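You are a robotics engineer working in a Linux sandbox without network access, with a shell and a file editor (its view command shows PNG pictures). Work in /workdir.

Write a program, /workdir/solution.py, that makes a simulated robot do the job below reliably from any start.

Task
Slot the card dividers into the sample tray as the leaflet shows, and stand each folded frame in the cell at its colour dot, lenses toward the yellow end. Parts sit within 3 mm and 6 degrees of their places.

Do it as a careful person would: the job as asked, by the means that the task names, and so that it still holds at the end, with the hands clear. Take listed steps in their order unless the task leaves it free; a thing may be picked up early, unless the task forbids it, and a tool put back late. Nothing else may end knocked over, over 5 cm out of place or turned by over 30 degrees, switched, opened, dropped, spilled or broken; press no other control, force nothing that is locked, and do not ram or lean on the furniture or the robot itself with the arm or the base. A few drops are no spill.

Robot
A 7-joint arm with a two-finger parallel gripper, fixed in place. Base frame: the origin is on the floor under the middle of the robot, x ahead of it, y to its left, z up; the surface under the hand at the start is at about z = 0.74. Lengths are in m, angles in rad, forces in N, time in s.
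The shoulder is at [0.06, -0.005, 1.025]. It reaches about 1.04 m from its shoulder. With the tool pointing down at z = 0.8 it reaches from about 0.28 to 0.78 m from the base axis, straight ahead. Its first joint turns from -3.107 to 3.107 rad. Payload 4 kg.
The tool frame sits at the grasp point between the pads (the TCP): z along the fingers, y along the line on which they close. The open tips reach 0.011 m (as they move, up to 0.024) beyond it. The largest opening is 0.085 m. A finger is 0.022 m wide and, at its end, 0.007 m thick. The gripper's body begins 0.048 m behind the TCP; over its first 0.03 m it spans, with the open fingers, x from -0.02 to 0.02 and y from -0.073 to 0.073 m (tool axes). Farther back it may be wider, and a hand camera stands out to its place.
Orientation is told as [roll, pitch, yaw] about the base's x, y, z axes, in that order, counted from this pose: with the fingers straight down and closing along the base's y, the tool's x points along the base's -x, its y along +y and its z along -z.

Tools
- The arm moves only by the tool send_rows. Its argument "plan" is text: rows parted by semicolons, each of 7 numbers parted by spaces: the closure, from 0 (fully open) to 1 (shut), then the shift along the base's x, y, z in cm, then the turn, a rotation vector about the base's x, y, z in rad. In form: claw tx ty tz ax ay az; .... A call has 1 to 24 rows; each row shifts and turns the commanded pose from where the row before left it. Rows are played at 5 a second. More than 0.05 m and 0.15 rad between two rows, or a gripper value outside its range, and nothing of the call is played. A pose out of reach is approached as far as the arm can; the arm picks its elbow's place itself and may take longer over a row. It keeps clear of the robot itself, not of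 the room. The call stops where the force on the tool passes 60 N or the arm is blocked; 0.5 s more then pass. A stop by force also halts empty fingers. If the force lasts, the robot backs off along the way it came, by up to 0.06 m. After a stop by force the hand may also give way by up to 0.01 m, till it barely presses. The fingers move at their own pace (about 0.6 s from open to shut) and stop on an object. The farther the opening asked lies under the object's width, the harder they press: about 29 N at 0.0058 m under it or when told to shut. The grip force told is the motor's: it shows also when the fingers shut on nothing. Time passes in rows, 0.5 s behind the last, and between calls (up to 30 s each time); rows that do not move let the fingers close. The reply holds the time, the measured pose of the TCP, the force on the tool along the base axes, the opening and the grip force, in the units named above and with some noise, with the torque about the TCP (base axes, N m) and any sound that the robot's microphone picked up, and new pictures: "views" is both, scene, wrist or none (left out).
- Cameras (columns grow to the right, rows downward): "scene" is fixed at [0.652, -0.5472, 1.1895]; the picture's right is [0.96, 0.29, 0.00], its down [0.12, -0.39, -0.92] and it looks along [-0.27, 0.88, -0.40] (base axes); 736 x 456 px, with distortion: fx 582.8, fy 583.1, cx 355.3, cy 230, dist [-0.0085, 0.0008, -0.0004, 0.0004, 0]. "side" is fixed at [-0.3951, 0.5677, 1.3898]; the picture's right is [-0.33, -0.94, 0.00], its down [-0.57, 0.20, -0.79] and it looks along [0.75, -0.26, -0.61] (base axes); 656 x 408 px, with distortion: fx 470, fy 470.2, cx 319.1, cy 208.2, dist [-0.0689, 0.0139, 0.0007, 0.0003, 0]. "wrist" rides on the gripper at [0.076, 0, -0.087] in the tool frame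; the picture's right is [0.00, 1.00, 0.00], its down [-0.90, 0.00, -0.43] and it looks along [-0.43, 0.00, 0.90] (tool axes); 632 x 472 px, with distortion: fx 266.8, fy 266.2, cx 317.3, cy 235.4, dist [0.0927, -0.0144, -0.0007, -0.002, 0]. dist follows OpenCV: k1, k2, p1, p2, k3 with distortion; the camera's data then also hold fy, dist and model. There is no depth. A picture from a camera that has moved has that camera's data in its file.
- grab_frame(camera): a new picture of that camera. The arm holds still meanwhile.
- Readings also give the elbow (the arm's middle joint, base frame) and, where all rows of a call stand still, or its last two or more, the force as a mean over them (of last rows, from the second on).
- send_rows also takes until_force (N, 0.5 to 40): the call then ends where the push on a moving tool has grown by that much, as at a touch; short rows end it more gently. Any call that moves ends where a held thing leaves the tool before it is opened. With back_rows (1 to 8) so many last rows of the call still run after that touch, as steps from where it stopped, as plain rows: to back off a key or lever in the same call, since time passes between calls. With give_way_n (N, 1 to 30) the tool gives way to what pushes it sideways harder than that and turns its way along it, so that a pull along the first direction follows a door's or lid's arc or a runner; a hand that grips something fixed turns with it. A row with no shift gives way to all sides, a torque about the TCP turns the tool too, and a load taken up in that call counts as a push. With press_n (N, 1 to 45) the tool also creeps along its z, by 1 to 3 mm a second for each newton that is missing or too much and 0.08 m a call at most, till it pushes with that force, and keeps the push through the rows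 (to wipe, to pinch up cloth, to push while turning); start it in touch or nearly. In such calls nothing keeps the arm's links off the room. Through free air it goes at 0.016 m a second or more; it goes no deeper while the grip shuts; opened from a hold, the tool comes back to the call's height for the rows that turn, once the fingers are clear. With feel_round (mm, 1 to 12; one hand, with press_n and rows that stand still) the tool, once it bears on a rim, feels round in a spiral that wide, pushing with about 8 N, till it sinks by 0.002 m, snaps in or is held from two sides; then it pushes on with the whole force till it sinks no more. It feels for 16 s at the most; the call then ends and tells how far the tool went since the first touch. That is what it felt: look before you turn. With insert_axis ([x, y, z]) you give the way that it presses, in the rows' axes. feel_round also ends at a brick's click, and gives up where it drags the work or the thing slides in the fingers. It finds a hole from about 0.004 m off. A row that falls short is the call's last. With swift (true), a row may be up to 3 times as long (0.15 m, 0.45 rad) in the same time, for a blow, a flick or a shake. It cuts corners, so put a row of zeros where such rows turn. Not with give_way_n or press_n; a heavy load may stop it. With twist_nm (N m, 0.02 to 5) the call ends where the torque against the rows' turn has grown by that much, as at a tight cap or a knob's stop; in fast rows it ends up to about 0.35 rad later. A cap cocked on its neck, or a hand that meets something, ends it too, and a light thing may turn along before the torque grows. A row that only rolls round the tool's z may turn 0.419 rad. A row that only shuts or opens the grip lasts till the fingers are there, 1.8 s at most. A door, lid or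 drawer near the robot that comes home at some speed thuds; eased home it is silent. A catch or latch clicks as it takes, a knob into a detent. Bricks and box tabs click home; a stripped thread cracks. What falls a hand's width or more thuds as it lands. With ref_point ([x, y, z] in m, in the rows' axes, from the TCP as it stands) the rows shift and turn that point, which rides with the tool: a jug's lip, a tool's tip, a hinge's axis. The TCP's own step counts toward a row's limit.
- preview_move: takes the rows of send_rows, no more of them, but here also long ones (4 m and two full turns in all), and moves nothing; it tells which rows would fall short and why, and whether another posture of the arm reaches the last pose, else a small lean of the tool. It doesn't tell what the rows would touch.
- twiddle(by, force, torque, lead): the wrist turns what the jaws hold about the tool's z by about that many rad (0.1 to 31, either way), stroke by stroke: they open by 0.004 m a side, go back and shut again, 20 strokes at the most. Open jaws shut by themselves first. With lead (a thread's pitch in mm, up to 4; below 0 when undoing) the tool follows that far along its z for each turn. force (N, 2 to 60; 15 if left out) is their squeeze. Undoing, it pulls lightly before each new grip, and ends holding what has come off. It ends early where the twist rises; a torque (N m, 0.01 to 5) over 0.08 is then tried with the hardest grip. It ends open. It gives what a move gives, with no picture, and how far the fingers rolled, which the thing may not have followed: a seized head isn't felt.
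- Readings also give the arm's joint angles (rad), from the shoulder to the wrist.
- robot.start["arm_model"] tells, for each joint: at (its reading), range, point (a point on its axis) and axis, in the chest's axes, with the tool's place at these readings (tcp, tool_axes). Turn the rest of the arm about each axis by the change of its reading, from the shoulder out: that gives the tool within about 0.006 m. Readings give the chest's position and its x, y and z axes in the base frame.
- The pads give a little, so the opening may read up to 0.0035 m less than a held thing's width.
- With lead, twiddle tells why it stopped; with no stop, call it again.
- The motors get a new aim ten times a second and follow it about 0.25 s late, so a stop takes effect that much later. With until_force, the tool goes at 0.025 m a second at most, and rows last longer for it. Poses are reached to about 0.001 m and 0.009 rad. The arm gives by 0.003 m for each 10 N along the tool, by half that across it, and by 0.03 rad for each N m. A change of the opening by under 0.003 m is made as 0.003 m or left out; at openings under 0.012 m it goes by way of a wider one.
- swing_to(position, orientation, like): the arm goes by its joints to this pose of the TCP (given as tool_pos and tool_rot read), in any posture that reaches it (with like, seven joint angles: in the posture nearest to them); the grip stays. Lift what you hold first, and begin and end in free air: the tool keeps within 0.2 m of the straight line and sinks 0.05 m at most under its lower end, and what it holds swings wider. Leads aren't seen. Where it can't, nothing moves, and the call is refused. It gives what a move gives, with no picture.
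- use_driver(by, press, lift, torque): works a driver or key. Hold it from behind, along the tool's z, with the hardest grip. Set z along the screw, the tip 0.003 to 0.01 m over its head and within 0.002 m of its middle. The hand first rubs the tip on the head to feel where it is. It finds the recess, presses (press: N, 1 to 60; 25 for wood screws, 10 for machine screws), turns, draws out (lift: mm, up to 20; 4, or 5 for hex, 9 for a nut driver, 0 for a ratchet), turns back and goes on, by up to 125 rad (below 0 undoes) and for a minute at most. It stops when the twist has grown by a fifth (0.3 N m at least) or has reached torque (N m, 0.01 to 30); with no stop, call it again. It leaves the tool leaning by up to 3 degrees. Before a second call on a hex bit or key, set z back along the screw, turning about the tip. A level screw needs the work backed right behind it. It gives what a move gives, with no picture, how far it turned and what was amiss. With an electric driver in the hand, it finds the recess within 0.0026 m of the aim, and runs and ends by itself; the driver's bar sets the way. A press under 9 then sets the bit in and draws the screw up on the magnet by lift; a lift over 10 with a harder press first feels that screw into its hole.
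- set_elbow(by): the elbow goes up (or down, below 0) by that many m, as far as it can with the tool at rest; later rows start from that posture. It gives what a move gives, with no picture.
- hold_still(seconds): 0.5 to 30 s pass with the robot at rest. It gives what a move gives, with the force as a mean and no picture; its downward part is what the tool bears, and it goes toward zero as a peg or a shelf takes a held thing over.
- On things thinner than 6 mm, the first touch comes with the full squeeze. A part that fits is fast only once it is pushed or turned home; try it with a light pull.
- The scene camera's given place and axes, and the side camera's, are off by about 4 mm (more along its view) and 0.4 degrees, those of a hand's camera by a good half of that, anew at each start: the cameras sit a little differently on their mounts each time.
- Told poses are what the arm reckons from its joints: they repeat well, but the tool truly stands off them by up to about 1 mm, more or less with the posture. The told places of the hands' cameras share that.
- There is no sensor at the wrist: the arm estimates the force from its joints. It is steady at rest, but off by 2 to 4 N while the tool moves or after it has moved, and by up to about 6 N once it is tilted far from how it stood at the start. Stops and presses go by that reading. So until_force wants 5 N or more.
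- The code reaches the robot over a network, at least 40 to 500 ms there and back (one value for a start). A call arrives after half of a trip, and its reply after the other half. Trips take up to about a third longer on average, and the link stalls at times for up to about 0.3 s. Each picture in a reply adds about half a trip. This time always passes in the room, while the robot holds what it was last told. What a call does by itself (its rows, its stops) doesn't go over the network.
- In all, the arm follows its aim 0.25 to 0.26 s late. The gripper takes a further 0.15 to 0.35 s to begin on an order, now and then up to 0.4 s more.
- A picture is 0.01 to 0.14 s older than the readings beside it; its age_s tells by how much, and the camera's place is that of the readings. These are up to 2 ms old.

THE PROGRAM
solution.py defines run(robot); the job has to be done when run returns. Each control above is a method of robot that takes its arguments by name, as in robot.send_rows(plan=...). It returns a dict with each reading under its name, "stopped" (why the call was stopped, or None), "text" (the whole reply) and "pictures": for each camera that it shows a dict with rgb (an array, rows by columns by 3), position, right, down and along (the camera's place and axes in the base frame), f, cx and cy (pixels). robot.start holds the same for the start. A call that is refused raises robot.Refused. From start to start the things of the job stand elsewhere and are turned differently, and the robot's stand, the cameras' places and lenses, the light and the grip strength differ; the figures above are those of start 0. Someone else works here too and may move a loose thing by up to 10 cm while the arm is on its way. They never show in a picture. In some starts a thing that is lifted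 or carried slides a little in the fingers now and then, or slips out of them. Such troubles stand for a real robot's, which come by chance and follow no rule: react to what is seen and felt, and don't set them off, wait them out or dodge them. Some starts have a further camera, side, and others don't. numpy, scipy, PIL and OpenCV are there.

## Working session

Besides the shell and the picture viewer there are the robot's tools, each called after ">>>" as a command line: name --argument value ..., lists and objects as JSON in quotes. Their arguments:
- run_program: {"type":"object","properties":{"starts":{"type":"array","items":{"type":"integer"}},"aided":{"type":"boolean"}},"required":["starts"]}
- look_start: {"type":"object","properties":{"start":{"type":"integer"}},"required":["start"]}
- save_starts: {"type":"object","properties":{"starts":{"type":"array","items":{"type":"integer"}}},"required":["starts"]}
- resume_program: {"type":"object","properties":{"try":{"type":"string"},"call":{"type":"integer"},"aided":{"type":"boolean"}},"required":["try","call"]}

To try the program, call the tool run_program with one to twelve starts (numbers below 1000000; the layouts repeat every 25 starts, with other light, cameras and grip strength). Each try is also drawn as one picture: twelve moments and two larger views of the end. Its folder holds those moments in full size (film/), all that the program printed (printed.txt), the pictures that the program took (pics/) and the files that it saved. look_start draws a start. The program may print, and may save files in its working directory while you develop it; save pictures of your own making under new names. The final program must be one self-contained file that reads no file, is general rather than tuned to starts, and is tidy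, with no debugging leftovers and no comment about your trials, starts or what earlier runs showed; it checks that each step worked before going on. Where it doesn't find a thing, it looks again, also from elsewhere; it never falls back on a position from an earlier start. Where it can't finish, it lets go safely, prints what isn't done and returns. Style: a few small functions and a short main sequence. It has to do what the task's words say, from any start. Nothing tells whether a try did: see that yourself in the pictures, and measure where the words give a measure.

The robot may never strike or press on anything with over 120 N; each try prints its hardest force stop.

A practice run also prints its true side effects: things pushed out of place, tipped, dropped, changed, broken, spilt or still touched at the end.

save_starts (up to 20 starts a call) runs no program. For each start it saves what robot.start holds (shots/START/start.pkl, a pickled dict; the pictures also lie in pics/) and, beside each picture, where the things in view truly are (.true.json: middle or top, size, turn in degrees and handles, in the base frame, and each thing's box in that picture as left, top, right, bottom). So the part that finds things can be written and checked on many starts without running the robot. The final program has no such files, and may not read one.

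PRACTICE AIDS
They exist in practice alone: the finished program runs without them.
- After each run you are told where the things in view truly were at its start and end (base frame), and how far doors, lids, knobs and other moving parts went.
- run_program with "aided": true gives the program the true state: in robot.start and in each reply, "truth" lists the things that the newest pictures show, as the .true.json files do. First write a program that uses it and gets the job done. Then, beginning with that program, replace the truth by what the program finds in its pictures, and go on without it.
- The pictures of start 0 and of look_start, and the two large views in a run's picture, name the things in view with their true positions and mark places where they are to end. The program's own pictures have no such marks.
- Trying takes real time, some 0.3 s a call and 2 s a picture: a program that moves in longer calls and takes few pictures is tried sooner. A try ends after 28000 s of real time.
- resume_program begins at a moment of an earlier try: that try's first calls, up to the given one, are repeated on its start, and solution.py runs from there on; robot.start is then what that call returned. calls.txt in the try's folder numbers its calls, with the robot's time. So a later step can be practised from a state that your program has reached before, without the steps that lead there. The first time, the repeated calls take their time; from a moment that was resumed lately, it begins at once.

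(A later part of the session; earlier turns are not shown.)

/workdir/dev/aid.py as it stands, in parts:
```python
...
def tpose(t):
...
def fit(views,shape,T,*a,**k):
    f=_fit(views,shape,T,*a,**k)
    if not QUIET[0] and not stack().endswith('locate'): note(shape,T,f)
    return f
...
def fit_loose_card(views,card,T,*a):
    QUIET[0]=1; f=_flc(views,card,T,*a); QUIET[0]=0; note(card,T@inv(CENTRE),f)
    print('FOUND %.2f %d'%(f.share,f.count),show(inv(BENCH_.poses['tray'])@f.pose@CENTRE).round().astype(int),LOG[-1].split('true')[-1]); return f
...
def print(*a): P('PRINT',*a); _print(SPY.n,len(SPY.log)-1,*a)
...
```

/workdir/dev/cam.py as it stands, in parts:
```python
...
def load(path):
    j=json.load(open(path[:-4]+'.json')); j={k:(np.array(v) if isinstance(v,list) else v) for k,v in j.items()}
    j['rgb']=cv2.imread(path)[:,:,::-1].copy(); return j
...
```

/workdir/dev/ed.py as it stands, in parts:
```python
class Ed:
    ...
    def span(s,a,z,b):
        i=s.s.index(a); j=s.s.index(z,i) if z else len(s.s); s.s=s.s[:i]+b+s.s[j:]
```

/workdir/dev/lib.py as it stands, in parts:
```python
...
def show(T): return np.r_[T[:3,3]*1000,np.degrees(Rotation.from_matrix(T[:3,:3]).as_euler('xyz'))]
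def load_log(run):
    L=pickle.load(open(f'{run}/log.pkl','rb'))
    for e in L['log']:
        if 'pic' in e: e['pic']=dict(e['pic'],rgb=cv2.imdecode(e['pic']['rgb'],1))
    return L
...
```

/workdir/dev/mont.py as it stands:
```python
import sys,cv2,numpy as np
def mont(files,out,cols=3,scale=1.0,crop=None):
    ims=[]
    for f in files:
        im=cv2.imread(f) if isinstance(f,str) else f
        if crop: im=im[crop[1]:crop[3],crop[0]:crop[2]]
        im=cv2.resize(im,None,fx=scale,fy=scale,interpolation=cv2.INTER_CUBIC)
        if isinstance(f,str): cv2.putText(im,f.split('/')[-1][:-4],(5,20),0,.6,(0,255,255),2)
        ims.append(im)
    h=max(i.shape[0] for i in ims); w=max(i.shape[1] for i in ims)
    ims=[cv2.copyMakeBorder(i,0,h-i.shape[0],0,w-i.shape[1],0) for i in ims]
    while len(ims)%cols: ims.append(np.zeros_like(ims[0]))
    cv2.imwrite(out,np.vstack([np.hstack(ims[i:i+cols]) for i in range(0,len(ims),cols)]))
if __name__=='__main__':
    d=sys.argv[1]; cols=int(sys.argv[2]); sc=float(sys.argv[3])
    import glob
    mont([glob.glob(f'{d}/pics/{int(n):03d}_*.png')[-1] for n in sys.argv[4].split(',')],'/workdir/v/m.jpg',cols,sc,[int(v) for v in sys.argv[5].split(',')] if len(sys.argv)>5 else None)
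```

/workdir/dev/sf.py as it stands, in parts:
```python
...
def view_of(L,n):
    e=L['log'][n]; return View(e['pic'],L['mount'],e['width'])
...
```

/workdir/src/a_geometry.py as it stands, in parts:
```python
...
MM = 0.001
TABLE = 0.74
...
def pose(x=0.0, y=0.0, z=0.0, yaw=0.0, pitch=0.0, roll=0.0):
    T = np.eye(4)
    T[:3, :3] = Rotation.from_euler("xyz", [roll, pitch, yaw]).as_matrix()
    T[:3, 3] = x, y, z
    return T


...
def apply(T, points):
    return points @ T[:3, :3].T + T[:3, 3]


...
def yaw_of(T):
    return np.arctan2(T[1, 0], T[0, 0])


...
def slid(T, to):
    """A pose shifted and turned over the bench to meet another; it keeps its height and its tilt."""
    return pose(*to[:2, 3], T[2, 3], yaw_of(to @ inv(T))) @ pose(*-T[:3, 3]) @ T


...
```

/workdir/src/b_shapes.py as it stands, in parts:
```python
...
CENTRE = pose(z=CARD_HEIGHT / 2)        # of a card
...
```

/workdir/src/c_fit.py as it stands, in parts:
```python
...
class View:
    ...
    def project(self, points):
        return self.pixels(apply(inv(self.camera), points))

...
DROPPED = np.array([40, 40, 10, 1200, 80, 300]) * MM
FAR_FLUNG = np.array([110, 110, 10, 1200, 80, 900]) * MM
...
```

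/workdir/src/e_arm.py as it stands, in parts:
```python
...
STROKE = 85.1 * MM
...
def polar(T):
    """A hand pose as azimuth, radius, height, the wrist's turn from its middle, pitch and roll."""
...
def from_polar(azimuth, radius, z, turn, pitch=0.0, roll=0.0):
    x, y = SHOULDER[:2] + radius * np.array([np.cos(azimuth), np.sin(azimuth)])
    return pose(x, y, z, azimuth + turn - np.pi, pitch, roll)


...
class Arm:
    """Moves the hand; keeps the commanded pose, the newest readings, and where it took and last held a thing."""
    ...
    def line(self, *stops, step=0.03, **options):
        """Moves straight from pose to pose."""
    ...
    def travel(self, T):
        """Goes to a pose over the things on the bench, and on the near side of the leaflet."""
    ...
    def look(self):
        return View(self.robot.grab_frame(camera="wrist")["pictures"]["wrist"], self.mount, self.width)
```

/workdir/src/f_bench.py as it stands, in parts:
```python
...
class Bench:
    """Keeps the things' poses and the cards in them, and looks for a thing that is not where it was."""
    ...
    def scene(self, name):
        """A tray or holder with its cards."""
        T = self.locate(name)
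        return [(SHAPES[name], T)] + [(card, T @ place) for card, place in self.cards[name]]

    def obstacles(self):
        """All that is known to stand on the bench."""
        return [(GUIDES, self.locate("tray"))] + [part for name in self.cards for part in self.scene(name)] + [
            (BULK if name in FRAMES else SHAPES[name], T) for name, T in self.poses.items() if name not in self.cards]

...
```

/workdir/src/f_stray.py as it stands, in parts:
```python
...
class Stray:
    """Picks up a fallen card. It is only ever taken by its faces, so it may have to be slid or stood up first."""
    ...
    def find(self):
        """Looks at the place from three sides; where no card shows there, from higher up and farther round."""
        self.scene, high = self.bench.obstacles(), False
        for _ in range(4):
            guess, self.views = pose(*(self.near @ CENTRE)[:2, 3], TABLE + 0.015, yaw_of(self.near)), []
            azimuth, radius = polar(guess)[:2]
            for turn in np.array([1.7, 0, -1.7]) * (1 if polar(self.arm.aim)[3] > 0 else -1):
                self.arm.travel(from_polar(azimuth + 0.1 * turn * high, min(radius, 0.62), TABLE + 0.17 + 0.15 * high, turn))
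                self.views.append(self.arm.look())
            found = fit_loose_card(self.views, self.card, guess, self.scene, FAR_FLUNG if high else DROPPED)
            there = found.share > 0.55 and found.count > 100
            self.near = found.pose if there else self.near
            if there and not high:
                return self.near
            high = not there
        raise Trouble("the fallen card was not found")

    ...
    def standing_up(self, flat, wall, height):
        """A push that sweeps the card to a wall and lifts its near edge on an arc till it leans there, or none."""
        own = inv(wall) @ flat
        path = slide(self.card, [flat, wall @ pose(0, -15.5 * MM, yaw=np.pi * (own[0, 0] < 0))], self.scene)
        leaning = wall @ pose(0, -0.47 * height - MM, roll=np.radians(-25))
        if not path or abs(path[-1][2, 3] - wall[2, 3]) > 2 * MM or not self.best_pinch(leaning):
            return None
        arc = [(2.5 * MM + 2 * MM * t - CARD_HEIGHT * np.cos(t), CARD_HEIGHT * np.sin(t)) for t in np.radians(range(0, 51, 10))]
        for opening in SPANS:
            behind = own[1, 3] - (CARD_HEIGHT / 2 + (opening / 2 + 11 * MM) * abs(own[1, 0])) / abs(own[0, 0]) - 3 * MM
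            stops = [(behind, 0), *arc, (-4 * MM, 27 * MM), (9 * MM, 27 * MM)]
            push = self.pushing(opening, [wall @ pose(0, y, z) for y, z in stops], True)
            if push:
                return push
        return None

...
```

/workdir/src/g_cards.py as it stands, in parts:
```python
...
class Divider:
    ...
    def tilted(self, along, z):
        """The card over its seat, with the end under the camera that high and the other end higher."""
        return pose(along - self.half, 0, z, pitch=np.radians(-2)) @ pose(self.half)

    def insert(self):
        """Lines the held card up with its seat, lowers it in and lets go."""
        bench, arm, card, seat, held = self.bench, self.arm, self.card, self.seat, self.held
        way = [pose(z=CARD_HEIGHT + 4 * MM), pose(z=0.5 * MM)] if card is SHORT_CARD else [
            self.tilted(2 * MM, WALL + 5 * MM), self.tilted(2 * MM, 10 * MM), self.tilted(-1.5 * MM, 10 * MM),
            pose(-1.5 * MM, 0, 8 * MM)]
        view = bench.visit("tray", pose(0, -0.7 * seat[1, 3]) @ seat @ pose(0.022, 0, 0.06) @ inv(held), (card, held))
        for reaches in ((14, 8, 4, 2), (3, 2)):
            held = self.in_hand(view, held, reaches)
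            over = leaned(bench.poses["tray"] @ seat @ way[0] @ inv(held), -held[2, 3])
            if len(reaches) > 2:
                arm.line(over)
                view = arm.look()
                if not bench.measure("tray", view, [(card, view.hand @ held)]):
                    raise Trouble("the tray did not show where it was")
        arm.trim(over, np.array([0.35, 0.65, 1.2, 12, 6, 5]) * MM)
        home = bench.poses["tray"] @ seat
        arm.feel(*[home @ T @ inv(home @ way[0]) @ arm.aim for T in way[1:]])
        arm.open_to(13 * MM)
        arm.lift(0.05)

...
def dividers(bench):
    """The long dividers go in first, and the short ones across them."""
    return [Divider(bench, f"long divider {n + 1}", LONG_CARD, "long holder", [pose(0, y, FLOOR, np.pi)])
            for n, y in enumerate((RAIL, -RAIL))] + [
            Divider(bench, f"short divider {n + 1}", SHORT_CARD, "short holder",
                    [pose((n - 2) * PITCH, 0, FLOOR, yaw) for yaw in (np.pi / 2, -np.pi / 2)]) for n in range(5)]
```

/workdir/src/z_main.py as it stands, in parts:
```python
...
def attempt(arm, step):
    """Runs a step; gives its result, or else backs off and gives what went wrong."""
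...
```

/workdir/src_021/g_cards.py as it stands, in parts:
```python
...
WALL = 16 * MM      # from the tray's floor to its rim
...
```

```bash
cd /workdir; awk '$1>=139 && $1<=176' runs/025_start1/log.txt | cut -c1-220; cat dev/sf.py; cat dev/lib.py | head -60
```

```text
139 36 PRINT TROUBLE insert DROP short divider 1
142 37 is_home/is_home/visit tray 0.96 0.91 243 d [ 0.34  0.28  0.03 -0.05 -0.01 -0.02] true -0.7 0.1 -0.0 yaw 0.2 tilt 0
142 37 is_home/is_home/visit tray 0.96 0.91 243 d [ 0.34  0.29  0.03 -0.05 -0.01 -0.02] true -0.7 0.1 -0.0 yaw 0.2 tilt 0
142 37 is_home/is_home scard 0.04 1.00 7 d [-1.04  0.21 -4.88 -0.33  0.73 -0.  ] true [ 54.93 -83.99 -11.91] yaw 4.2 tilt 1/90
142 37 is_home/is_home scard 0.03 0.23 7 d [-0.27  0.32 -5.65 -0.38 -0.32  0.  ] true [ 52.96 -84.03 -24.46] yaw 4.2 tilt 5/90
142 37 is_home/is_home scard 0.02 0.08 4 d [ 0.78  0.33 -1.93 -0.36  0.87 -0.02] true [ 53.93 -84.06 -17.43] yaw 4.2 tilt 6/90
142 37 is_home/is_home scard 0.02 0.20 5 d [ 0.12  0.18 -2.08 -0.1   0.29 -0.01] true [ 53.88 -83.91 -29.8 ] yaw 4.2 tilt 0/90
142 37 HOME short divider 1 False
142 37 MOVE short divider 1
148 40 recover/find scard 0.99 1.00 540 d [ 32.29 -97.55   1.4  -90.47   0.04   3.77] true [ 0.27  1.29 -0.68] yaw 0.5 tilt 90/90
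148 40 PRINT FOUND 0.99 540 [-183  -54    2  -90    0  -86]  [ 0.27  1.29 -0.68] yaw 0.5 tilt 90/90
148 40 PRINT SHIFT ('STAND', 60, True, [-213, -54, 19], [-196, -54, 19])
154 40 recover/shift/feel z 18.1 F [0.3, -1.0, 3.8] w 60.8 None 
155 40 recover/shift z 41.5 F [0.5, 0.3, -2.7] w 60.0 None 
162 43 recover/find scard 0.99 0.99 568 d [-0.99 -3.21  1.59 91.55  0.09  0.8 ] true [-0.19 -1.19  0.89] yaw 0.4 tilt 92/90
162 43 PRINT FOUND 0.99 568 [-177  -53    2   92    0  -89]  [-0.19 -1.19  0.89] yaw 0.4 tilt 92/90
162 43 PRINT SHIFT ('STAND', 60, True, [-205, -53, 19], [-196, -53, 19])
167 43 recover/shift/feel z 18.2 F [0.1, -1.6, 3.0] w 60.8 None 
168 43 recover/shift z 41.8 F [-1.3, 0.5, -1.1] w 60.0 None 
175 46 recover/find scard 1.00 1.00 441 d [-0.22  2.1   1.49 92.67 -0.    0.08] true [ 0.1  -0.82  0.38] yaw 0.1 tilt 93/90
175 46 PRINT FOUND 1.00 441 [-171  -53    2   93    0  -90]  [ 0.1  -0.82  0.38] yaw 0.1 tilt 93/90
175 46 PRINT SHIFT ('ALONG', 0, False, [-171, -150, 40], [-171, -130, 40])
from lib import *
# sf.py RUN n1,n2 [scale] [names] [crop]: draws the best fits in the pictures
SH={'tray':TRAY,'lcard':LONG_CARD,'scard':SHORT_CARD,'lhold':LONG_HOLDER,'shold':SHORT_HOLDER,**FRAMES}
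SEATS=[(LONG_CARD,pose(0,y,FLOOR,np.pi)) for y in (RAIL,-RAIL)]+[(SHORT_CARD,pose((n-2)*PITCH,0,FLOOR,np.pi/2)) for n in range(5)]
def view_of(L,n):
    e=L['log'][n]; return View(e['pic'],L['mount'],e['width'])
if __name__=='__main__':
    L=load_log(glob.glob(f'/workdir/runs/{sys.argv[1]}*')[0]); sc=float(sys.argv[3]) if len(sys.argv)>3 else 1.5; ims=[]
    for n in map(int,sys.argv[2].split(',')):
        v=view_of(L,n); top={}
        for nm,T0,T,share,ends,count in L['log'][n].get('fits',[]):
            if nm in SH and share>top.get(nm,(0,))[0]: top[nm]=(share,T)
        want=sys.argv[4].split(',') if len(sys.argv)>4 and sys.argv[4]!='-' else [k for k in top if k!='tray' or len(top)==1]
        im=draw(v,[(SH[k],T,[(c,T@p) for c,p in SEATS] if k=='tray' else ()) for k,(s,T) in top.items() if k in want],sc)
        if len(sys.argv)>5: a,b,c,d=[int(int(x)*sc) for x in sys.argv[5].split(',')]; im=im[b:d,a:c].copy()
        cv2.putText(im,str(n),(5,20),0,.6,(0,255,255),2); ims.append(im)
    mont(ims,'/workdir/v/m.jpg',min(2,len(ims)))
import glob,json,pickle,sys,os
for _f in sorted(glob.glob('/workdir/src/[a-y]_*.py')): exec(compile(open(_f).read(),_f,'exec'))
from mont import mont
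import cam as C
np.set_printoptions(suppress=True,linewidth=200,precision=2)
def draw(view,items,scale=2,reach=2,crop=None):
    im=cv2.resize(view.rgb.astype(np.uint8)[:,:,::-1],None,fx=scale,fy=scale,interpolation=cv2.INTER_CUBIC)
    for it in items:
        shape,T=it[:2]; scene=it[2] if len(it)>2 else ()
        P,_,_=shape.outline(view,T,scene); uv=view.project(apply(T,P))
        for q,ok in zip(uv,view.shows(uv,5)):
            cv2.circle(im,tuple(np.int32((q+.5)*scale*16-8)),12,(0,255,255) if ok else (255,0,255),-1,cv2.LINE_AA,4)
    return im
def show(T): return np.r_[T[:3,3]*1000,np.degrees(Rotation.from_matrix(T[:3,:3]).as_euler('xyz'))]
def load_log(run):
    L=pickle.load(open(f'{run}/log.pkl','rb'))
    for e in L['log']:
        if 'pic' in e: e['pic']=dict(e['pic'],rgb=cv2.imdecode(e['pic']['rgb'],1))
    return L
def tpose(t):
    T=pose(*t['centre'][:2],TABLE,np.radians(t['yaw']))
    if t['name']=='sample tray': T=T@pose(.004,.007)
    if t['name']=='short divider holder': T=T@pose(yaw=np.pi/2)
    if 'card' in t['name']: T=raised(T,t['foot_top_z'][0]-TABLE)
    return T
```

```bash
cd /workdir; grep -H "^again" runs/0{18,19,20,21}*/printed.txt | cut -c1-200; grep -E "insert|HOME long|take/pinch" runs/020_start2/log.txt | head -24 | cut -c1-170
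```

```text
runs/018_start15/printed.txt:again [] dots False pics 2 calls 17 time 652.5
runs/019_start15/printed.txt:again ['brown frame', 'pink frame', 'green frame'] dots True pics 126 calls 425 time 1447.4
runs/020_start17/printed.txt:again ['short divider 1', 'short divider 2', 'short divider 2'] dots True pics 87 calls 371 time 677.2
runs/020_start18/printed.txt:again ['long divider 1', 'long divider 1', 'long divider 1', 'long divider 1', 'long divider 1', 'long divider 2', 'long divider 2', 'long divider 2', 'long divider 2', 'l
runs/020_start22/printed.txt:again ['green frame'] dots True pics 79 calls 347 time 578.7
runs/020_start23/printed.txt:again ['short divider 2', 'short divider 2', 'black frame', 'black frame', 'black frame', 'black frame', 'black frame'] dots True pics 140 calls 497 time 938.9
runs/020_start24/printed.txt:again ['long divider 1', 'short divider 5'] dots True pics 84 calls 369 time 622.1
runs/020_start25/printed.txt:again [] dots True pics 78 calls 318 time 505.4
runs/020_start31/printed.txt:again ['short divider 3', 'short divider 5', 'short divider 5', 'short divider 5', 'short divider 5', 'short divider 5', 'brown frame', 'brown frame', 'brown frame', 'brow
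runs/020_start32/printed.txt:again ['short divider 1', 'green frame', 'green frame', 'green frame', 'green frame', 'green frame'] dots True pics 136 calls 470 time 814.4
runs/021_start23/printed.txt:again ['short divider 3'] dots True pics 85 calls 377 time 631.6
runs/021_start31/printed.txt:again [] dots True pics 78 calls 327 time 603.4
runs/021_start32/printed.txt:again ['blue frame'] dots True pics 85 calls 352 time 542.5
runs/021_start43/printed.txt:again ['short divider 3', 'short divider 5', 'short divider 5', 'short divider 5', 'short divider 5', 'short divider 5'] dots True pics 100 calls 424 time 733.1grep: runs/020_start2/log.txt: No such file or directory
```

```bash
cd /workdir/dev; python3 sf.py 025_start2 22,23,30,31 1.3 
```

```text
(no output)
```

View /workdir/v/m.jpg

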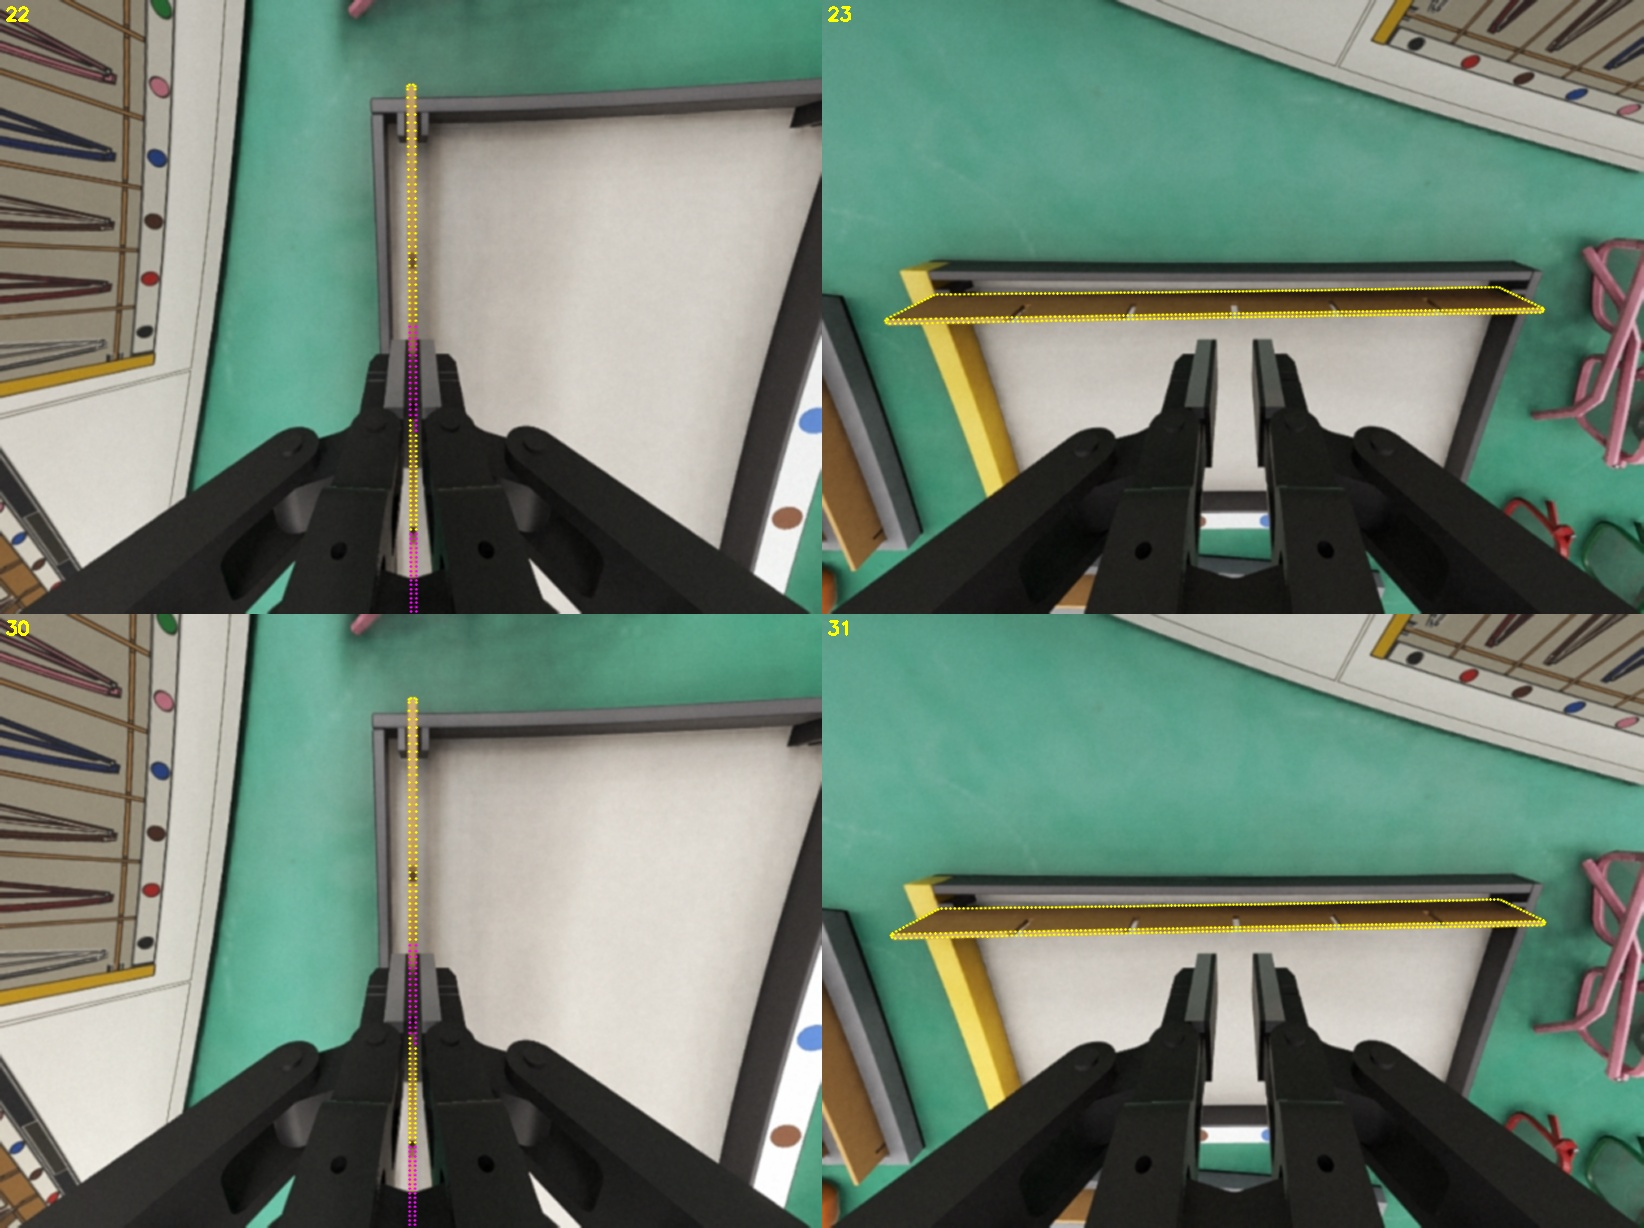

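```bash
cd /workdir/dev; cat > t_mv.py <<'E'
from lib import *
L=pickle.load(open(glob.glob(f'/workdir/runs/{sys.argv[1]}*')[0]+'/log.pkl','rb'))
tr=L['poses']['tray']
for n,tag,r in L['moves']:
    if int(sys.argv[2])<=n<=int(sys.argv[3]):
        roll,pitch,yaw=r['tool_rot']; H=pose(*r['tool_pos'],yaw,pitch,roll)
        print(n,tag,show(inv(tr)@H),'F',np.array(r['contact_force'])@tr[:3,:3],'w %.1f'%(r['grip_width']*1e3),'t',r['time_s'],str(r['stopped'])[:40])
E
python3 t_mv.py 025_start2 63 74; python3 t_mv.py 025_start2 100 110; python3 t_mv.py 025_start1 148 170
```

```text
63 recover/regrip/pinch/grip/open_to [  14.5  -194.8    50.9     0.23   12.2   172.87] F [-2.11  2.14 -0.7 ] w 2.4 t 151.7 None
64 lift [  14.2  -195.21  101.2     0.17   12.2   172.99] F [-0.02 -0.57 -1.5 ] w 2.4 t 152.7 None
65 insert/insert/visit/travel [ 34.29  22.79 101.8    0.29  12.2  179.58] F [1.14 0.24 0.1 ] w 2.4 t 155.6 None
67 insert/insert [ 54.93  74.9   66.3   -0.57  10.49 179.46] F [ 0.95 -1.03  0.3 ] w 2.4 t 157.1 None
69 insert/insert/trim [ 55.64  73.24  65.3   -0.57  10.6  179.46] F [1.06 0.03 0.1 ] w 2.4 t 158.3 None
70 insert/insert/trim [ 55.13  74.54  65.8   -0.57  10.6  179.46] F [ 1.18 -0.54  0.5 ] w 2.4 t 159.1 None
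71 insert/insert/feel [ 56.76  74.54  50.5   -0.8   11.92 179.63] F [-0.05  0.5   3.6 ] w 2.4 t 160.9 None
72 insert/insert/open_to [ 56.68  74.33  50.1   -0.92  12.49 179.46] F [-0.01 -0.28  1.8 ] w 12.7 t 162.2 None
73 insert/insert/lift [ 56.49  74.98 100.2   -1.72  12.38 179.4 ] F [0.53 0.76 0.8 ] w 12.7 t 163.3 None
74 is_home/is_home/visit/travel [ -0.5   74.37 103.5    0.4    2.12 -89.77] F [-0.03  0.92  0.1 ] w 12.7 t 168.2 None
100 lift [  13.87 -194.7   101.      0.     12.32  173.1 ] F [ 0.67  0.89 -0.1 ] w 2.4 t 208.6 None
101 insert/insert/visit/travel [  34.11   21.67  101.9    -0.11   13.01 -179.79] F [ 0.97 -0.46  1.3 ] w 2.4 t 211.4 None
103 insert/insert [ 54.75  73.92  66.6   -0.92  11.   179.86] F [ 0.24 -1.14 -0.4 ] w 2.4 t 213.7 None
105 insert/insert/trim [ 54.75  73.92  66.5   -0.92  11.   179.86] F [ 0.37 -1.29 -0.4 ] w 2.4 t 215.5 None
106 insert/insert/trim [ 54.81  73.7   65.4   -0.8   10.6  179.92] F [-0.16 -0.56  0.  ] w 2.4 t 216.3 None
107 insert/insert/trim [ 54.56  74.56  66.5   -1.2   10.49 179.92] F [-0.19  0.5  -0.6 ] w 2.4 t 217.2 None
108 insert/insert/feel [ 56.76  74.54  50.7   -1.2   11.8  179.92] F [-0.19  0.64  3.9 ] w 2.9 t 219.0 None
109 insert/insert/open_to [ 56.9   74.68  49.6   -1.32  12.32 179.81] F [-0.4   0.72  2.6 ] w 12.7 t 220.5 None
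110 insert/insert/lift [ 56.99  75.17  99.9   -2.01  12.72 179.69] F [ 0.64  0.05 -1.  ] w 12.7 t 221.6 None
149 recover/shift/open_to [-104.86  -21.77  170.2    -0.29   -0.11 -169.02] F [-0.36 -0.01 -2.1 ] w 60.0 t 293.2 None
150 recover/shift/travel [-209.81  -68.22  169.8    -0.29   -0.11   -0.45] F [ 1.14 -0.25 -1.5 ] w 60.0 t 298.6 None
151 recover/shift/travel [-219.71  -51.53   54.3    -0.29   -0.11   -0.56] F [ 0.07  0.67 -2.  ] w 60.0 t 300.2 None
152 recover/shift/trim [-219.63  -51.59   54.4    -0.29   -0.11   -0.62] F [ 0.04  0.81 -1.9 ] w 60.0 t 301.0 None
153 recover/shift/trim [-219.67  -52.03   53.5     0.17    0.     -0.68] F [ 0.52  0.26 -1.6 ] w 60.0 t 301.9 None
154 recover/shift/feel [-219.91  -51.29   18.1     0.11    0.     -0.68] F [ 1.01 -0.28  3.8 ] w 60.8 t 304.5 None
155 recover/shift [-167.57  -52.     41.5    -0.17   -0.06   -0.45] F [ 0.01  0.58 -2.7 ] w 60.0 t 309.8 None
156 recover/shift/lift [-168.16  -51.99   71.5    -0.23   -0.11   -0.33] F [-0.58  0.01 -3.  ] w 60.0 t 310.9 None
157 recover/find/travel [-165.56  -52.57  170.5     0.      0.11   32.21] F [-0.11  1.13 -0.2 ] w 60.0 t 313.3 None
159 recover/find/travel [-165.87  -52.49  170.1    -0.29    0.    -65.25] F [-0.21 -0.7  -0.5 ] w 60.0 t 317.6 None
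161 recover/find/travel [-165.89  -52.71  169.7    -0.11   -0.11 -162.26] F [-0.67  0.07 -2.8 ] w 60.0 t 321.9 None
163 recover/shift/open_to [-165.89  -52.71  169.8    -0.11   -0.11 -162.26] F [-0.75  0.12 -2.7 ] w 60.0 t 326.9 None
164 recover/shift/travel [-206.5   -60.02  146.4     0.06   -0.06   -0.45] F [ 1.13  0.11 -1.4 ] w 60.0 t 332.3 None
165 recover/shift/travel [-211.83  -50.49   54.1     0.06   -0.06   -0.45] F [-0.18  0.47 -1.6 ] w 60.0 t 333.6 None
166 recover/shift/trim [-211.57  -51.01   54.      0.06   -0.06   -0.45] F [-0.23  0.38 -2.1 ] w 60.0 t 334.4 None
167 recover/shift/feel [-211.82  -50.85   18.2    -0.     -0.06   -0.45] F [ 1.41 -0.77  3.  ] w 60.8 t 337.1 None
168 recover/shift [-167.95  -52.6    41.8     0.      0.     -0.45] F [-1.12 -0.83 -1.1 ] w 60.0 t 341.9 None
169 recover/shift/lift [-167.92  -51.43   71.9     0.06    0.     -0.45] F [-0.17  0.11 -1.8 ] w 60.0 t 343.0 None
170 recover/find/travel [-166.14  -51.61  170.1     0.06    0.23   32.38] F [ 1.24  0.28 -2.  ] w 60.0 t 345.4 None
```

```bash
cd /workdir/dev; cat > t_zoom.py <<'E'
from lib import *
from sf import view_of
# t_zoom RUN pics x,y,z(tray mm) halfwidth
L=load_log(glob.glob(f'/workdir/runs/{sys.argv[1]}*')[0]); tr=L['poses']['tray']; ims=[]
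p=apply(tr,np.array(list(map(float,sys.argv[3].split(','))))*MM); h=int(sys.argv[4])
for n in map(int,sys.argv[2].split(',')):
    v=view_of(L,n); u=v.project(p).astype(int); im=np.pad(L['log'][n]['pic']['rgb'][:,:,::-1],((h,h),(h,h),(0,0)))
    u=np.clip(u,0,[631,471]); im=cv2.resize(im[u[1]:u[1]+2*h,u[0]:u[0]+2*h],(480,480),interpolation=cv2.INTER_CUBIC); cv2.putText(im,str(n),(5,20),0,.6,(0,255,255),2); ims.append(im)
mont(ims,'/workdir/v/m.jpg',min(3,len(ims)))
E
python3 t_zoom.py 025_start2 12,23,24,25,26,31 -145,75,18 35
```

```text
(no output)
```

View /workdir/v/m.jpg

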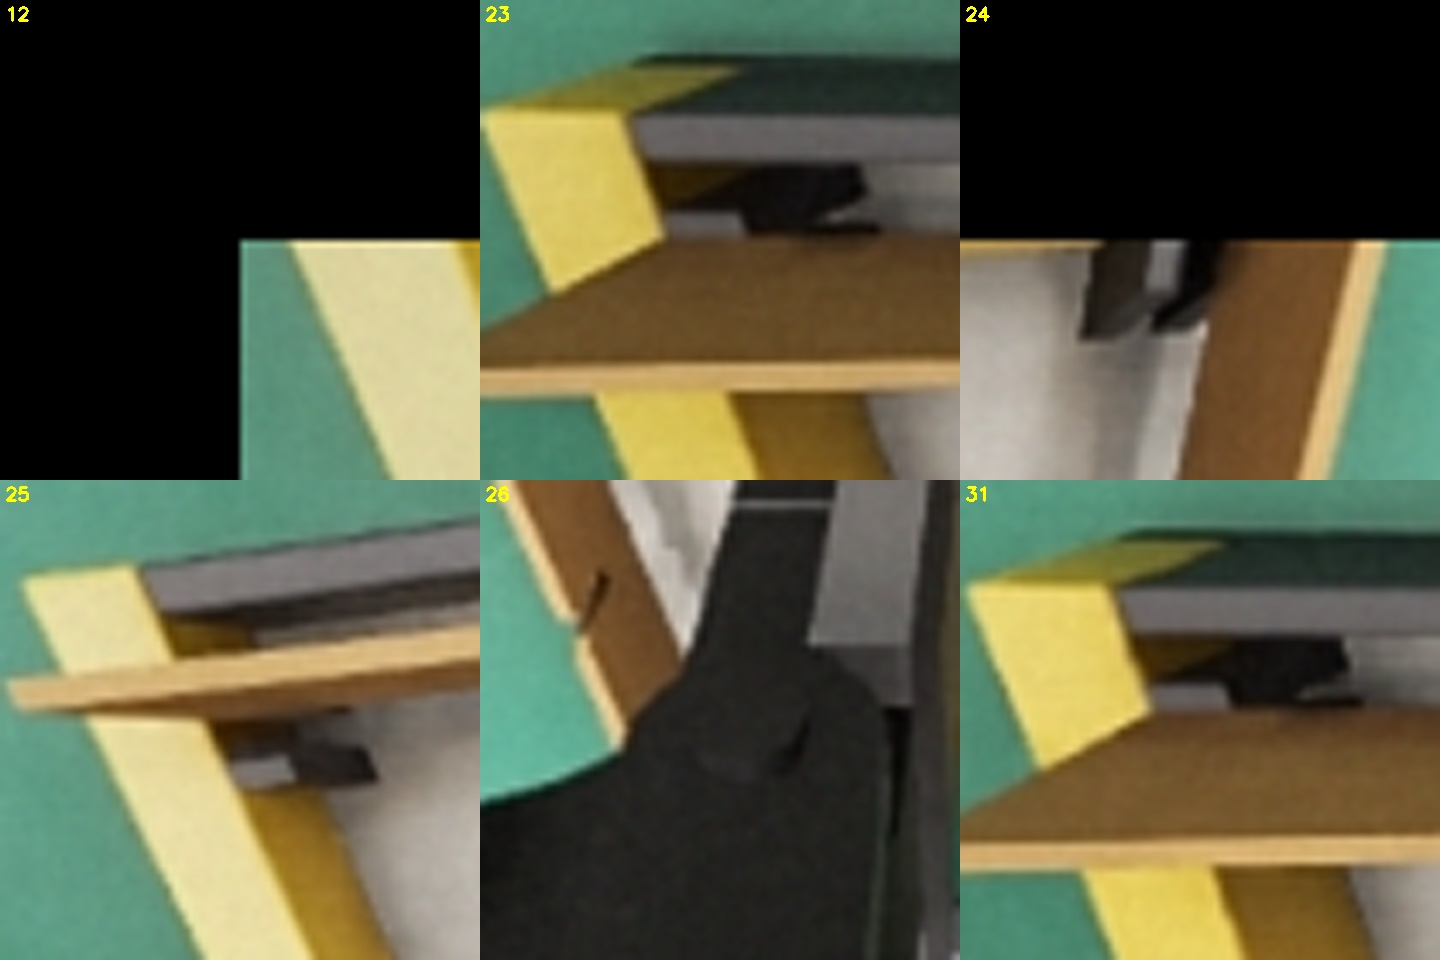

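```bash
cd /workdir/dev; ls; cat build.py ed.py; cat t_mc.py; cat t_plan.py; ls /workdir/runs/025_start1 | head
```

```text
aid.py
ba0.pkl
base.py
build.py
cam.py
cheat.py
ed.py
ev.py
ex1.py
ex2.py
ex3.py
ex4.py
ex5.py
frame_ba.py
gather.py
geo.py
lay.py
lib.py
lm.py
mont.py
sf.py
slips.py
solution_023.py
t_bench.py
t_cal.py
t_clear.py
t_col.py
t_cue.py
t_e.py
t_end.py
t_fr.py
t_full.py
t_h2.py
t_hunt.py
t_lens.py
t_loose.py
t_ly.py
t_lysp.py
t_mc.py
t_mount.py
t_mv.py
t_pink.py
t_plan.py
t_reach.py
t_spot.py
t_spot2.py
t_tin.py
t_tray.py
t_x.py
t_zoom.py
tl.py
tray_ba.py
tray_ba2.py
x_cdrop.py
x_drop.py
x_low.py
x_right.py
import sys,glob
parts=sorted(glob.glob('/workdir/src/[a-y]_*.py'))
extra=sys.argv[1:] or ['/workdir/src/z_main.py']
open('/workdir/solution.py','w').write(''.join(open(f).read() for f in parts+extra))
class Ed:
    def __init__(s,p): s.p='/workdir/'+p; s.s=open(s.p).read()
    def __enter__(s): return s
    def __exit__(s,t,*a):
        if t is None: open(s.p,'w').write(s.s)
    def __call__(s,a,b):
        assert s.s.count(a)==1,(a,s.s.count(a)); s.s=s.s.replace(a,b)
    def span(s,a,z,b):
        i=s.s.index(a); j=s.s.index(z,i) if z else len(s.s); s.s=s.s[:i]+b+s.s[j:]
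from lib import *
from multiprocessing import Pool
import collections
class A:
    def __init__(s): pass
def case(a):
    run,k,seed=a; cv2.setNumThreads(1)
    L=pickle.load(open(run+'/log.pkl','rb')); rng=np.random.default_rng(seed)
    b=Bench(None); b.poses={n:T for n,T in L['poses'].items() if n in b.cards}
    fr=[t for t in L['log'][0]['truth']+L['log'][2]['truth']+L['log'][4]['truth'] if t['name']=='sample frame']
    for c,t in zip(FRAMES,{tuple(t['centre']):t for t in fr}.values()): b.poses[c]=tpose(t)
    for t in L['truth']:
        if t['name']=='odds tin': b.poses['tin']=tpose(t)
    D=dividers(b)
    for d in D[:k]: b.cards[d.holder].pop(0); b.cards['tray'].append((d.card,d.seats[0]))
    d=D[k]; slot=b.cards[d.holder].pop(0)[1]; H=b.poses[d.holder]
    T0,grip=d.choose([H@slot@f for f in FLIPS]); T1=b.poses['tray']@pose(0,-.7*d.seat[1,3])@d.seat@pose(.022)
    p0,p1=polar(T0@grip),polar(T1@grip); u=np.clip(rng.uniform(-.4,1.3),0,1); p=p0+u*(p1-p0); p[1]=min(p[1],.62) if 0<u<1 else p[1]; p[4:]=0
    T=from_polar(*p)@inv(d.grip()); side=rng.choice([0,np.pi])
    s=Stray(b,d.card,T); s.scene=b.obstacles()
    for _ in range(50):
        F=pose(*(T[:2,3]+rng.normal(size=2)*.015),TABLE,yaw_of(T)+side+rng.normal()*.08)@pose(0,-.014)
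        rest=[slide(d.card,[F@pose(0,y)],s.scene)[0] for y in (-.008,0,.008)]
        if np.ptp([r[2,3] for r in rest])<.003: break
    F=rest[1]; T=F@FLAT; out=[]; F0=F
    for _ in range(4):
        w=s.best_pinch(T)
        if w: out.append('foot' if w[2] else 'pinch'); break
        try: p=s.plan(T)
        except Trouble: out.append('FAIL'); break
        if len(p.hands)>2: out.append('stand'); break
        out.append('along'); T=s.near
    return (run[-7:],k,seed,' '.join(out),show(inv(b.poses['tray'])@F0).round().astype(int).tolist(),[(np.array([sh.boxes[i][0] for i in range(len(sh.boxes))]),np.array([sh.boxes[i][1] for i in range(len(sh.boxes))]),P) for sh,P in s.scene],F0,d.half)
if __name__=='__main__':
    R=sorted(glob.glob('/workdir/runs/011*')+glob.glob('/workdir/runs/012*')+glob.glob('/workdir/runs/020*')+glob.glob('/workdir/runs/022*'))
    R=[r for r in R if all(n in pickle.load(open(r+'/log.pkl','rb')).get('poses',{}) for n in ('tray','long holder','short holder'))]
    jobs=[(r,k,1000*i+k+int(sys.argv[1])*7) for i,r in enumerate(R) for k in range(7)]
    res=Pool(2).map(case,jobs)
    for lng in (1,0): print(collections.Counter(r[3] for r in res if (r[1]<2)==lng))
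    ims=[]
    for r in res:
        if 'FAIL' in r[3] and len(ims)<24:
            print(r[:5]); im=np.full((300,330,3),255,np.uint8); c=r[6][:2,3]
            px=lambda P:np.int32((P[:,:2]-c)*[650,-650]+[165,150])
            for lo,hi,P in r[5]:
                for l,h in zip(lo,hi): cv2.polylines(im,[px(apply(P,np.array([[l[0],l[1],0],[h[0],l[1],0],[h[0],h[1],0],[l[0],h[1],0]])))],True,(0,0,0) if h[2]+P[2,3]<.765 else (0,120,255))
            h=r[7]; cv2.polylines(im,[px(apply(r[6],np.array([[-h,-.014,0],[-h,.014,0],[h,.014,0],[h,-.014,0]])))],False,(255,0,0),2); cv2.polylines(im,[px(apply(r[6],np.array([[-h,-.014,0],[h,-.014,0]])))],False,(0,0,255),2)
            cv2.putText(im,'%s %d z%d p%d r%d'%(r[0],r[1],r[4][2],r[4][4],norm(c-SHOULDER[:2])*100),(3,12),0,.45,(0,100,0),1); ims.append(im)
    if ims: mont(ims,'/workdir/v/m.jpg',6)
from lib import *
from sf import view_of,SH
import time
for run in sorted(glob.glob('/workdir/runs/022*')):
    L=load_log(run)
    for n,e in enumerate(L['log']):
        if 'drop' not in e: continue
        long_,T,sc=e['drop']; card=LONG_CARD if long_ else SHORT_CARD
        b=Bench(None); b.poses=L['poses']; b.cards={k:[] for k in b.cards}
        scene=b.obstacles()+[(SH[k],P) for k,P in sc if 'card' in k]
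        views=[view_of(L,k) for k in (n-2,n-1,n)]
        f=fit_loose_card(views,card,T,scene,DROPPED); t0=time.time()
        s=Stray(b,card,f.pose); s.scene=scene; w=s.best_pinch(f.pose)
        out='%s %d %.2f %s '%(run[-6:],n,f.share,show(inv(b.poses['tray'])@f.pose@CENTRE).round())
        if w: out+='PINCH x %.0f roll %.0f open %.0f cost %.2f foot %s hand %s'%(w[1].pose[0,3]/MM,np.degrees(w[1].roll),w[1].opening/MM,w[1].cost,w[2],polar(w[0]@w[1].pose))
        else:
            try: p=s.plan(f.pose); out+=str(('STAND' if len(p.hands)>2 else 'ALONG',round(p.opening/MM),bool(p.grazing),*[show(inv(b.poses['tray'])@h)[:3].round().astype(int).tolist() for h in (p.hands[0],p.hands[1])]))
            except Trouble as t: out+=str(t)
        print(out,'t %.1f'%(time.time()-t0),flush=True)
calls.txt
film
film.png
log.pkl
log.txt
pics
printed.txt
solution.py
```

```bash
cd /workdir/dev; cat > /tmp/e1.py <<'E'
from ed import Ed
with Ed('src/g_cards.py') as r:
    r('''            self.tilted(2 * MM, WALL + 5 * MM), self.tilted(2 * MM, 10 * MM), self.tilted(-1.5 * MM, 10 * MM),
            pose(-1.5 * MM, 0, 8 * MM)]''','''            self.tilted(2 * MM, WALL + 5 * MM), self.tilted(2 * MM, 10 * MM), *[self.tilted(-2 * MM, 10 * MM)] * 3,
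            pose(-2 * MM, 0, 8 * MM)]''')
with Ed('src/f_stray.py') as r:
    r.span('''        self.scene, high = self.bench.obstacles(), False''','''            there = found.share''','''        high = False
        for _ in range(4):
            guess, self.views = pose(*(self.near @ CENTRE)[:2, 3], TABLE + 0.015, yaw_of(self.near)), []
            azimuth, radius = polar(guess)[:2]
            for turn in np.array([1.7, 0, -1.7]) * (1 if polar(self.arm.aim)[3] > 0 else -1):
                self.arm.travel(from_polar(azimuth + 0.1 * turn * high, min(radius, 0.62), TABLE + 0.17 + 0.15 * high, turn))
                self.views.append(self.arm.look())
            self.scene = self.bench.obstacles(self.views)
            found = fit_loose_card(self.views, self.card, guess, self.scene, FAR_FLUNG if high else DROPPED)
''')
    r('2.5 * MM + 2 * MM * t - CARD','2.5 * MM + 8 * MM * t - CARD')
    r('(-4 * MM, 27 * MM), (9 * MM, 27 * MM)]','(1 * MM, 25 * MM), (14 * MM, 25 * MM)]')
with Ed('src/f_bench.py') as r:
    r('''    def obstacles(self):
        """All that is known to stand on the bench."""
''','''    def obstacles(self, views):
        """All that is known to stand on the bench; the tray and the holders are measured anew where they show."""
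        for name in self.cards:
            (shape, T), *cards = self.scene(name)
            found = fit(views, shape, T, cards)
            if found.share > 0.6 and found.count > 100:
                self.poses[name] = slid(T, found.pose)
''')
E
PYTHONPATH=. python3 /tmp/e1.py
cat > x_res.py <<'E'

# resumes with a fallen card (practice only)
RUN, K, NEAR = '025_start1', 2, (-183, -54, -86)
def _run(robot):
    L = pickle.load(open(f'/workdir/runs/{RUN}/log.pkl', 'rb'))
    arm = Arm(robot); bench = Bench(arm); arm.mount = L['mount']; bench.poses = dict(L['poses']); arm.claw = 1 - arm.width / STROKE
    D = dividers(bench)
    for d in D[:K]: bench.cards[d.holder].pop(0); bench.cards['tray'].append((d.card, d.seats[0]))
    d = D[K]; bench.cards[d.holder].pop(0)
    d.stray = Stray(bench, d.card, bench.poses['tray'] @ pose(NEAR[0] * MM, NEAR[1] * MM, 0, np.radians(NEAR[2])))
    print(attempt(arm, d.move), attempt(arm, d.is_home))
_shift = Stray.shift
def shift(s, push):
    arm = s.arm; line = arm.line
    def split(*stops, **k):
        if len(stops) < 3: return line(*stops, **k)
        for T in stops:
            line(T, **k); arm.look(); t = min((t for t in SPY.now if 'card' in t['name']), key=lambda t: norm(t['centre'] - T[:3, 3]))
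            tr = inv(s.bench.poses['tray']); ty = [q for q in SPY.now if q['name'] == 'sample tray']
            print('  hand', show(tr @ arm.hand)[:3], 'F', np.array(arm.readings['contact_force']) @ tr[:3, :3].T, 'card', apply(tr, np.array(t['centre'])) / MM, t['tilt'], 'tray', ty and show(tr @ tpose(ty[0]))[:2])
    arm.line = split
    try: _shift(s, push)
    finally: del arm.line
Stray.shift = shift
E
cd ..; python3 dev/build.py src/z_main.py dev/aid.py dev/x_res.py; sed -n 138,146p runs/025_start1/calls.txt | cut -c1-100
```

```text
138 268.3 s send_rows
139 271.7 s send_rows
140 272.6 s send_rows
141 276.4 s send_rows
142 276.6 s grab_frame
143 279.0 s send_rows
144 279.1 s grab_frame
145 283.3 s send_rows
146 283.4 s grab_frame
```

>>> resume_program --try "025_start1" --call 141 --aided true

```text
start 1: the program ran to its end; ended at 483 s after 141 calls; force stops 0; side effects: none; picture: runs/026_start1/film.png
truly, at the start (base frame, m): sample tray middle [0.499, 0.384, 0.75], turned -58.0 degrees; long card divider middle [0.298, 0.269, 0.758], turned -39.0 degrees; long card divider middle [0.322, 0.299, 0.758], turned -39.0 degrees; short card divider middle [0.215, 0.669, 0.758], turned 79.0 degrees; short card divider middle [0.25, 0.662, 0.758], turned 79.0 degrees; short card divider middle [0.285, 0.655, 0.758], turned 79.0 degrees; short card divider middle [0.32, 0.648, 0.758], turned 79.0 degrees; short card divider middle [0.356, 0.64, 0.758], turned 79.0 degrees; sample frame middle [0.713, 0.211, 0.761], turned -137.0 degrees; sample frame middle [0.533, 0.103, 0.761], turned 53.0 degrees; sample frame middle [0.823, 0.147, 0.761], turned 117.0 degrees; sample frame middle [0.767, 0.07, 0.761], turned -29.0 degrees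; sample frame middle [0.687, 0.271, 0.761], turned 34.0 degrees; sample frame middle [0.619, 0.075, 0.761], turned -130.0 degrees; long divider holder middle [0.31, 0.284, 0.746], turned -39.0 degrees; left temple middle [0.519, 0.109, 0.766], turned to 8.0 degrees (shut 8.0, open 90.0)
truly, at the end (base frame, m): sample tray middle [0.512, 0.363, 0.75], turned -57.0 degrees; long card divider middle [0.582, 0.405, 0.758], turned -57.0 degrees; long card divider middle [0.457, 0.323, 0.758], turned 123.0 degrees; short card divider middle [0.215, 0.669, 0.758], turned 79.0 degrees; short card divider middle [0.25, 0.662, 0.758], turned 79.0 degrees; short card divider middle [0.285, 0.655, 0.758], turned 79.0 degrees; short card divider middle [0.321, 0.647, 0.758], turned 79.0 degrees; short card divider middle [0.385, 0.476, 0.754], turned 33.0 degrees; sample frame middle [0.713, 0.211, 0.761], turned -137.0 degrees; sample frame middle [0.533, 0.103, 0.761], turned 53.0 degrees; sample frame middle [0.823, 0.147, 0.761], turned 117.0 degrees; sample frame middle [0.767, 0.07, 0.761], turned -29.0 degrees; sample frame middle [0.688, 0.268, 0.761], turned 37.0 degrees; sample frame middle [0.619, 0.075, 0.761], turned -130.0 degrees; long divider holder middle [0.31, 0.284, 0.746], turned -39.0 degrees; left temple middle [0.677, 0.278, 0.766], turned to 8.0 degrees (shut 8.0, open 90.0)
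truly, parts that move: left temple turns from 8 (shut) to 90 (open) degrees: 8 at the start, 8 to 8 on the way, 8 at the end; right temple turns from 0 (shut) to 90 (open) degrees: 0 at the start, 0 to 0 on the way, 0 at the end; right temple turns from 0 (shut) to 90 (open) degrees: 0 at the start, 0 to 0 on the way, 0 at the end; right temple turns from 0 (shut) to 90 (open) degrees: 0 at the start, 0 to 0 on the way, 0 at the end
 [-1.29  1.08]
78 28   hand [-198.92  -52.24   18.3 ] F [-3.74 -0.47  0.6 ] card [-175.13  -53.04    1.  ] 90 tray [-1.29  1.08]
80 29   hand [-195.46  -53.14   21.8 ] F [-2.98 -0.59 -1.8 ] card [-172.06  -53.81    3.  ] 97 tray [1.78 0.31]
82 30   hand [-194.24  -53.08   27.8 ] F [-4.34 -0.67 -0.2 ] card [-170.68  -53.51    6.  ] 110 tray [1.78 0.31]
84 31   hand [-190.75  -53.18   32.6 ] F [-5.21 -0.36  1.2 ] card [-168.46  -53.74    8.  ] 121 tray [4.   0.08]
86 32   hand [-183.73  -53.14   35.3 ] F [-0.1  -0.53  0.3 ] card [-170.68  -53.51    1.  ] 90 tray [5.38 0.39]
88 33   hand [-179.19  -52.71   39.  ] F [-0.07 -0.67  0.8 ] card [-170.68  -53.51    1.  ] 90 tray [5.38 0.39]
90 34   hand [-168.84  -52.66   42.6 ] F [-0.45 -1.26 -0.4 ] card [-170.68  -53.51    1.  ] 90 tray [5.38 0.39]
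92 35   hand [-156.55  -52.55   42.6 ] F [-0.13 -0.39 -0.4 ] card [-170.68  -53.51    1.  ] 90 tray [5.38 0.39]
99 38 FOUND 0.98 462 [-176  -52    2  -89    0  -90]  [ 0.47  0.97 -1.16] yaw 0.2 tilt 89/90
99 38 SHIFT ('STAND', 60, True, [-204, -52, 19], [-196, -52, 19])
106 39   hand [-204.07  -51.62   18.2 ] F [1.43 0.75 4.4 ] card [-176.94  -52.86    1.  ] 90 tray [-0.71  0.49]
108 40   hand [-201.81  -52.36   18.3 ] F [-4.41  1.28  2.8 ] card [-176.94  -52.86    1.  ] 90 tray [-0.71  0.49]
110 41   hand [-198.06  -52.62   18.3 ] F [-3.41  1.35 -2.3 ] card [-173.34  -52.8     1.  ] 90 tray [-0.71  0.49]
112 42   hand [-196.24  -53.31   23.7 ] F [-3.41  0.05 -2.5 ] card [-172.5   -53.34    4.  ] 101 tray [1.51 0.25]
114 43   hand [-193.    -52.89   28.7 ] F [-4.03  0.57 -1.6 ] card [-169.73  -52.73    6.  ] 111 tray [3.74 0.02]
116 44   hand [-190.2   -53.15   34.4 ] F [-5.81 -0.91  0.5 ] card [-168.05  -53.81    9.  ] 125 tray [3.74 0.02]
118 45   hand [-179.74  -52.96   35.5 ] F [ 0.28  0.06 -2.5 ] card [-162.52  -52.6    13.  ] 158 tray [3.74 0.02]
120 46   hand [-169.68  -52.65   38.7 ] F [ 0.48 -0.55 -2.1 ] card [-157.23  -53.62   14.  ] 180 tray [3.74 0.02]
122 47   hand [-157.9   -51.88   40.6 ] F [-1.19 -1.49  0.7 ] card [-156.69  -52.78   21.  ] 90 tray [3.74 0.02]
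129 50 FOUND 0.80 406 [-158  -52   10  135    0  -90]  [0.67 6.95 1.77] yaw 0.1 tilt 135/162
129 50 TAKE x 82 roll 5 open 13 cost -0.54[ 0.99  0.49  0.77 -0.41  0.01 -0.71]
137 51 TROUBLE recover/take/grip the fingers missed it
141 52 (None, 'the fingers missed it') (False, None)
TILTED short card divider [0.385, 0.476, 0.754] 33.0 180 [0.74, 0.768]
again [] dots False pics 53 calls 141 time 482.6
```

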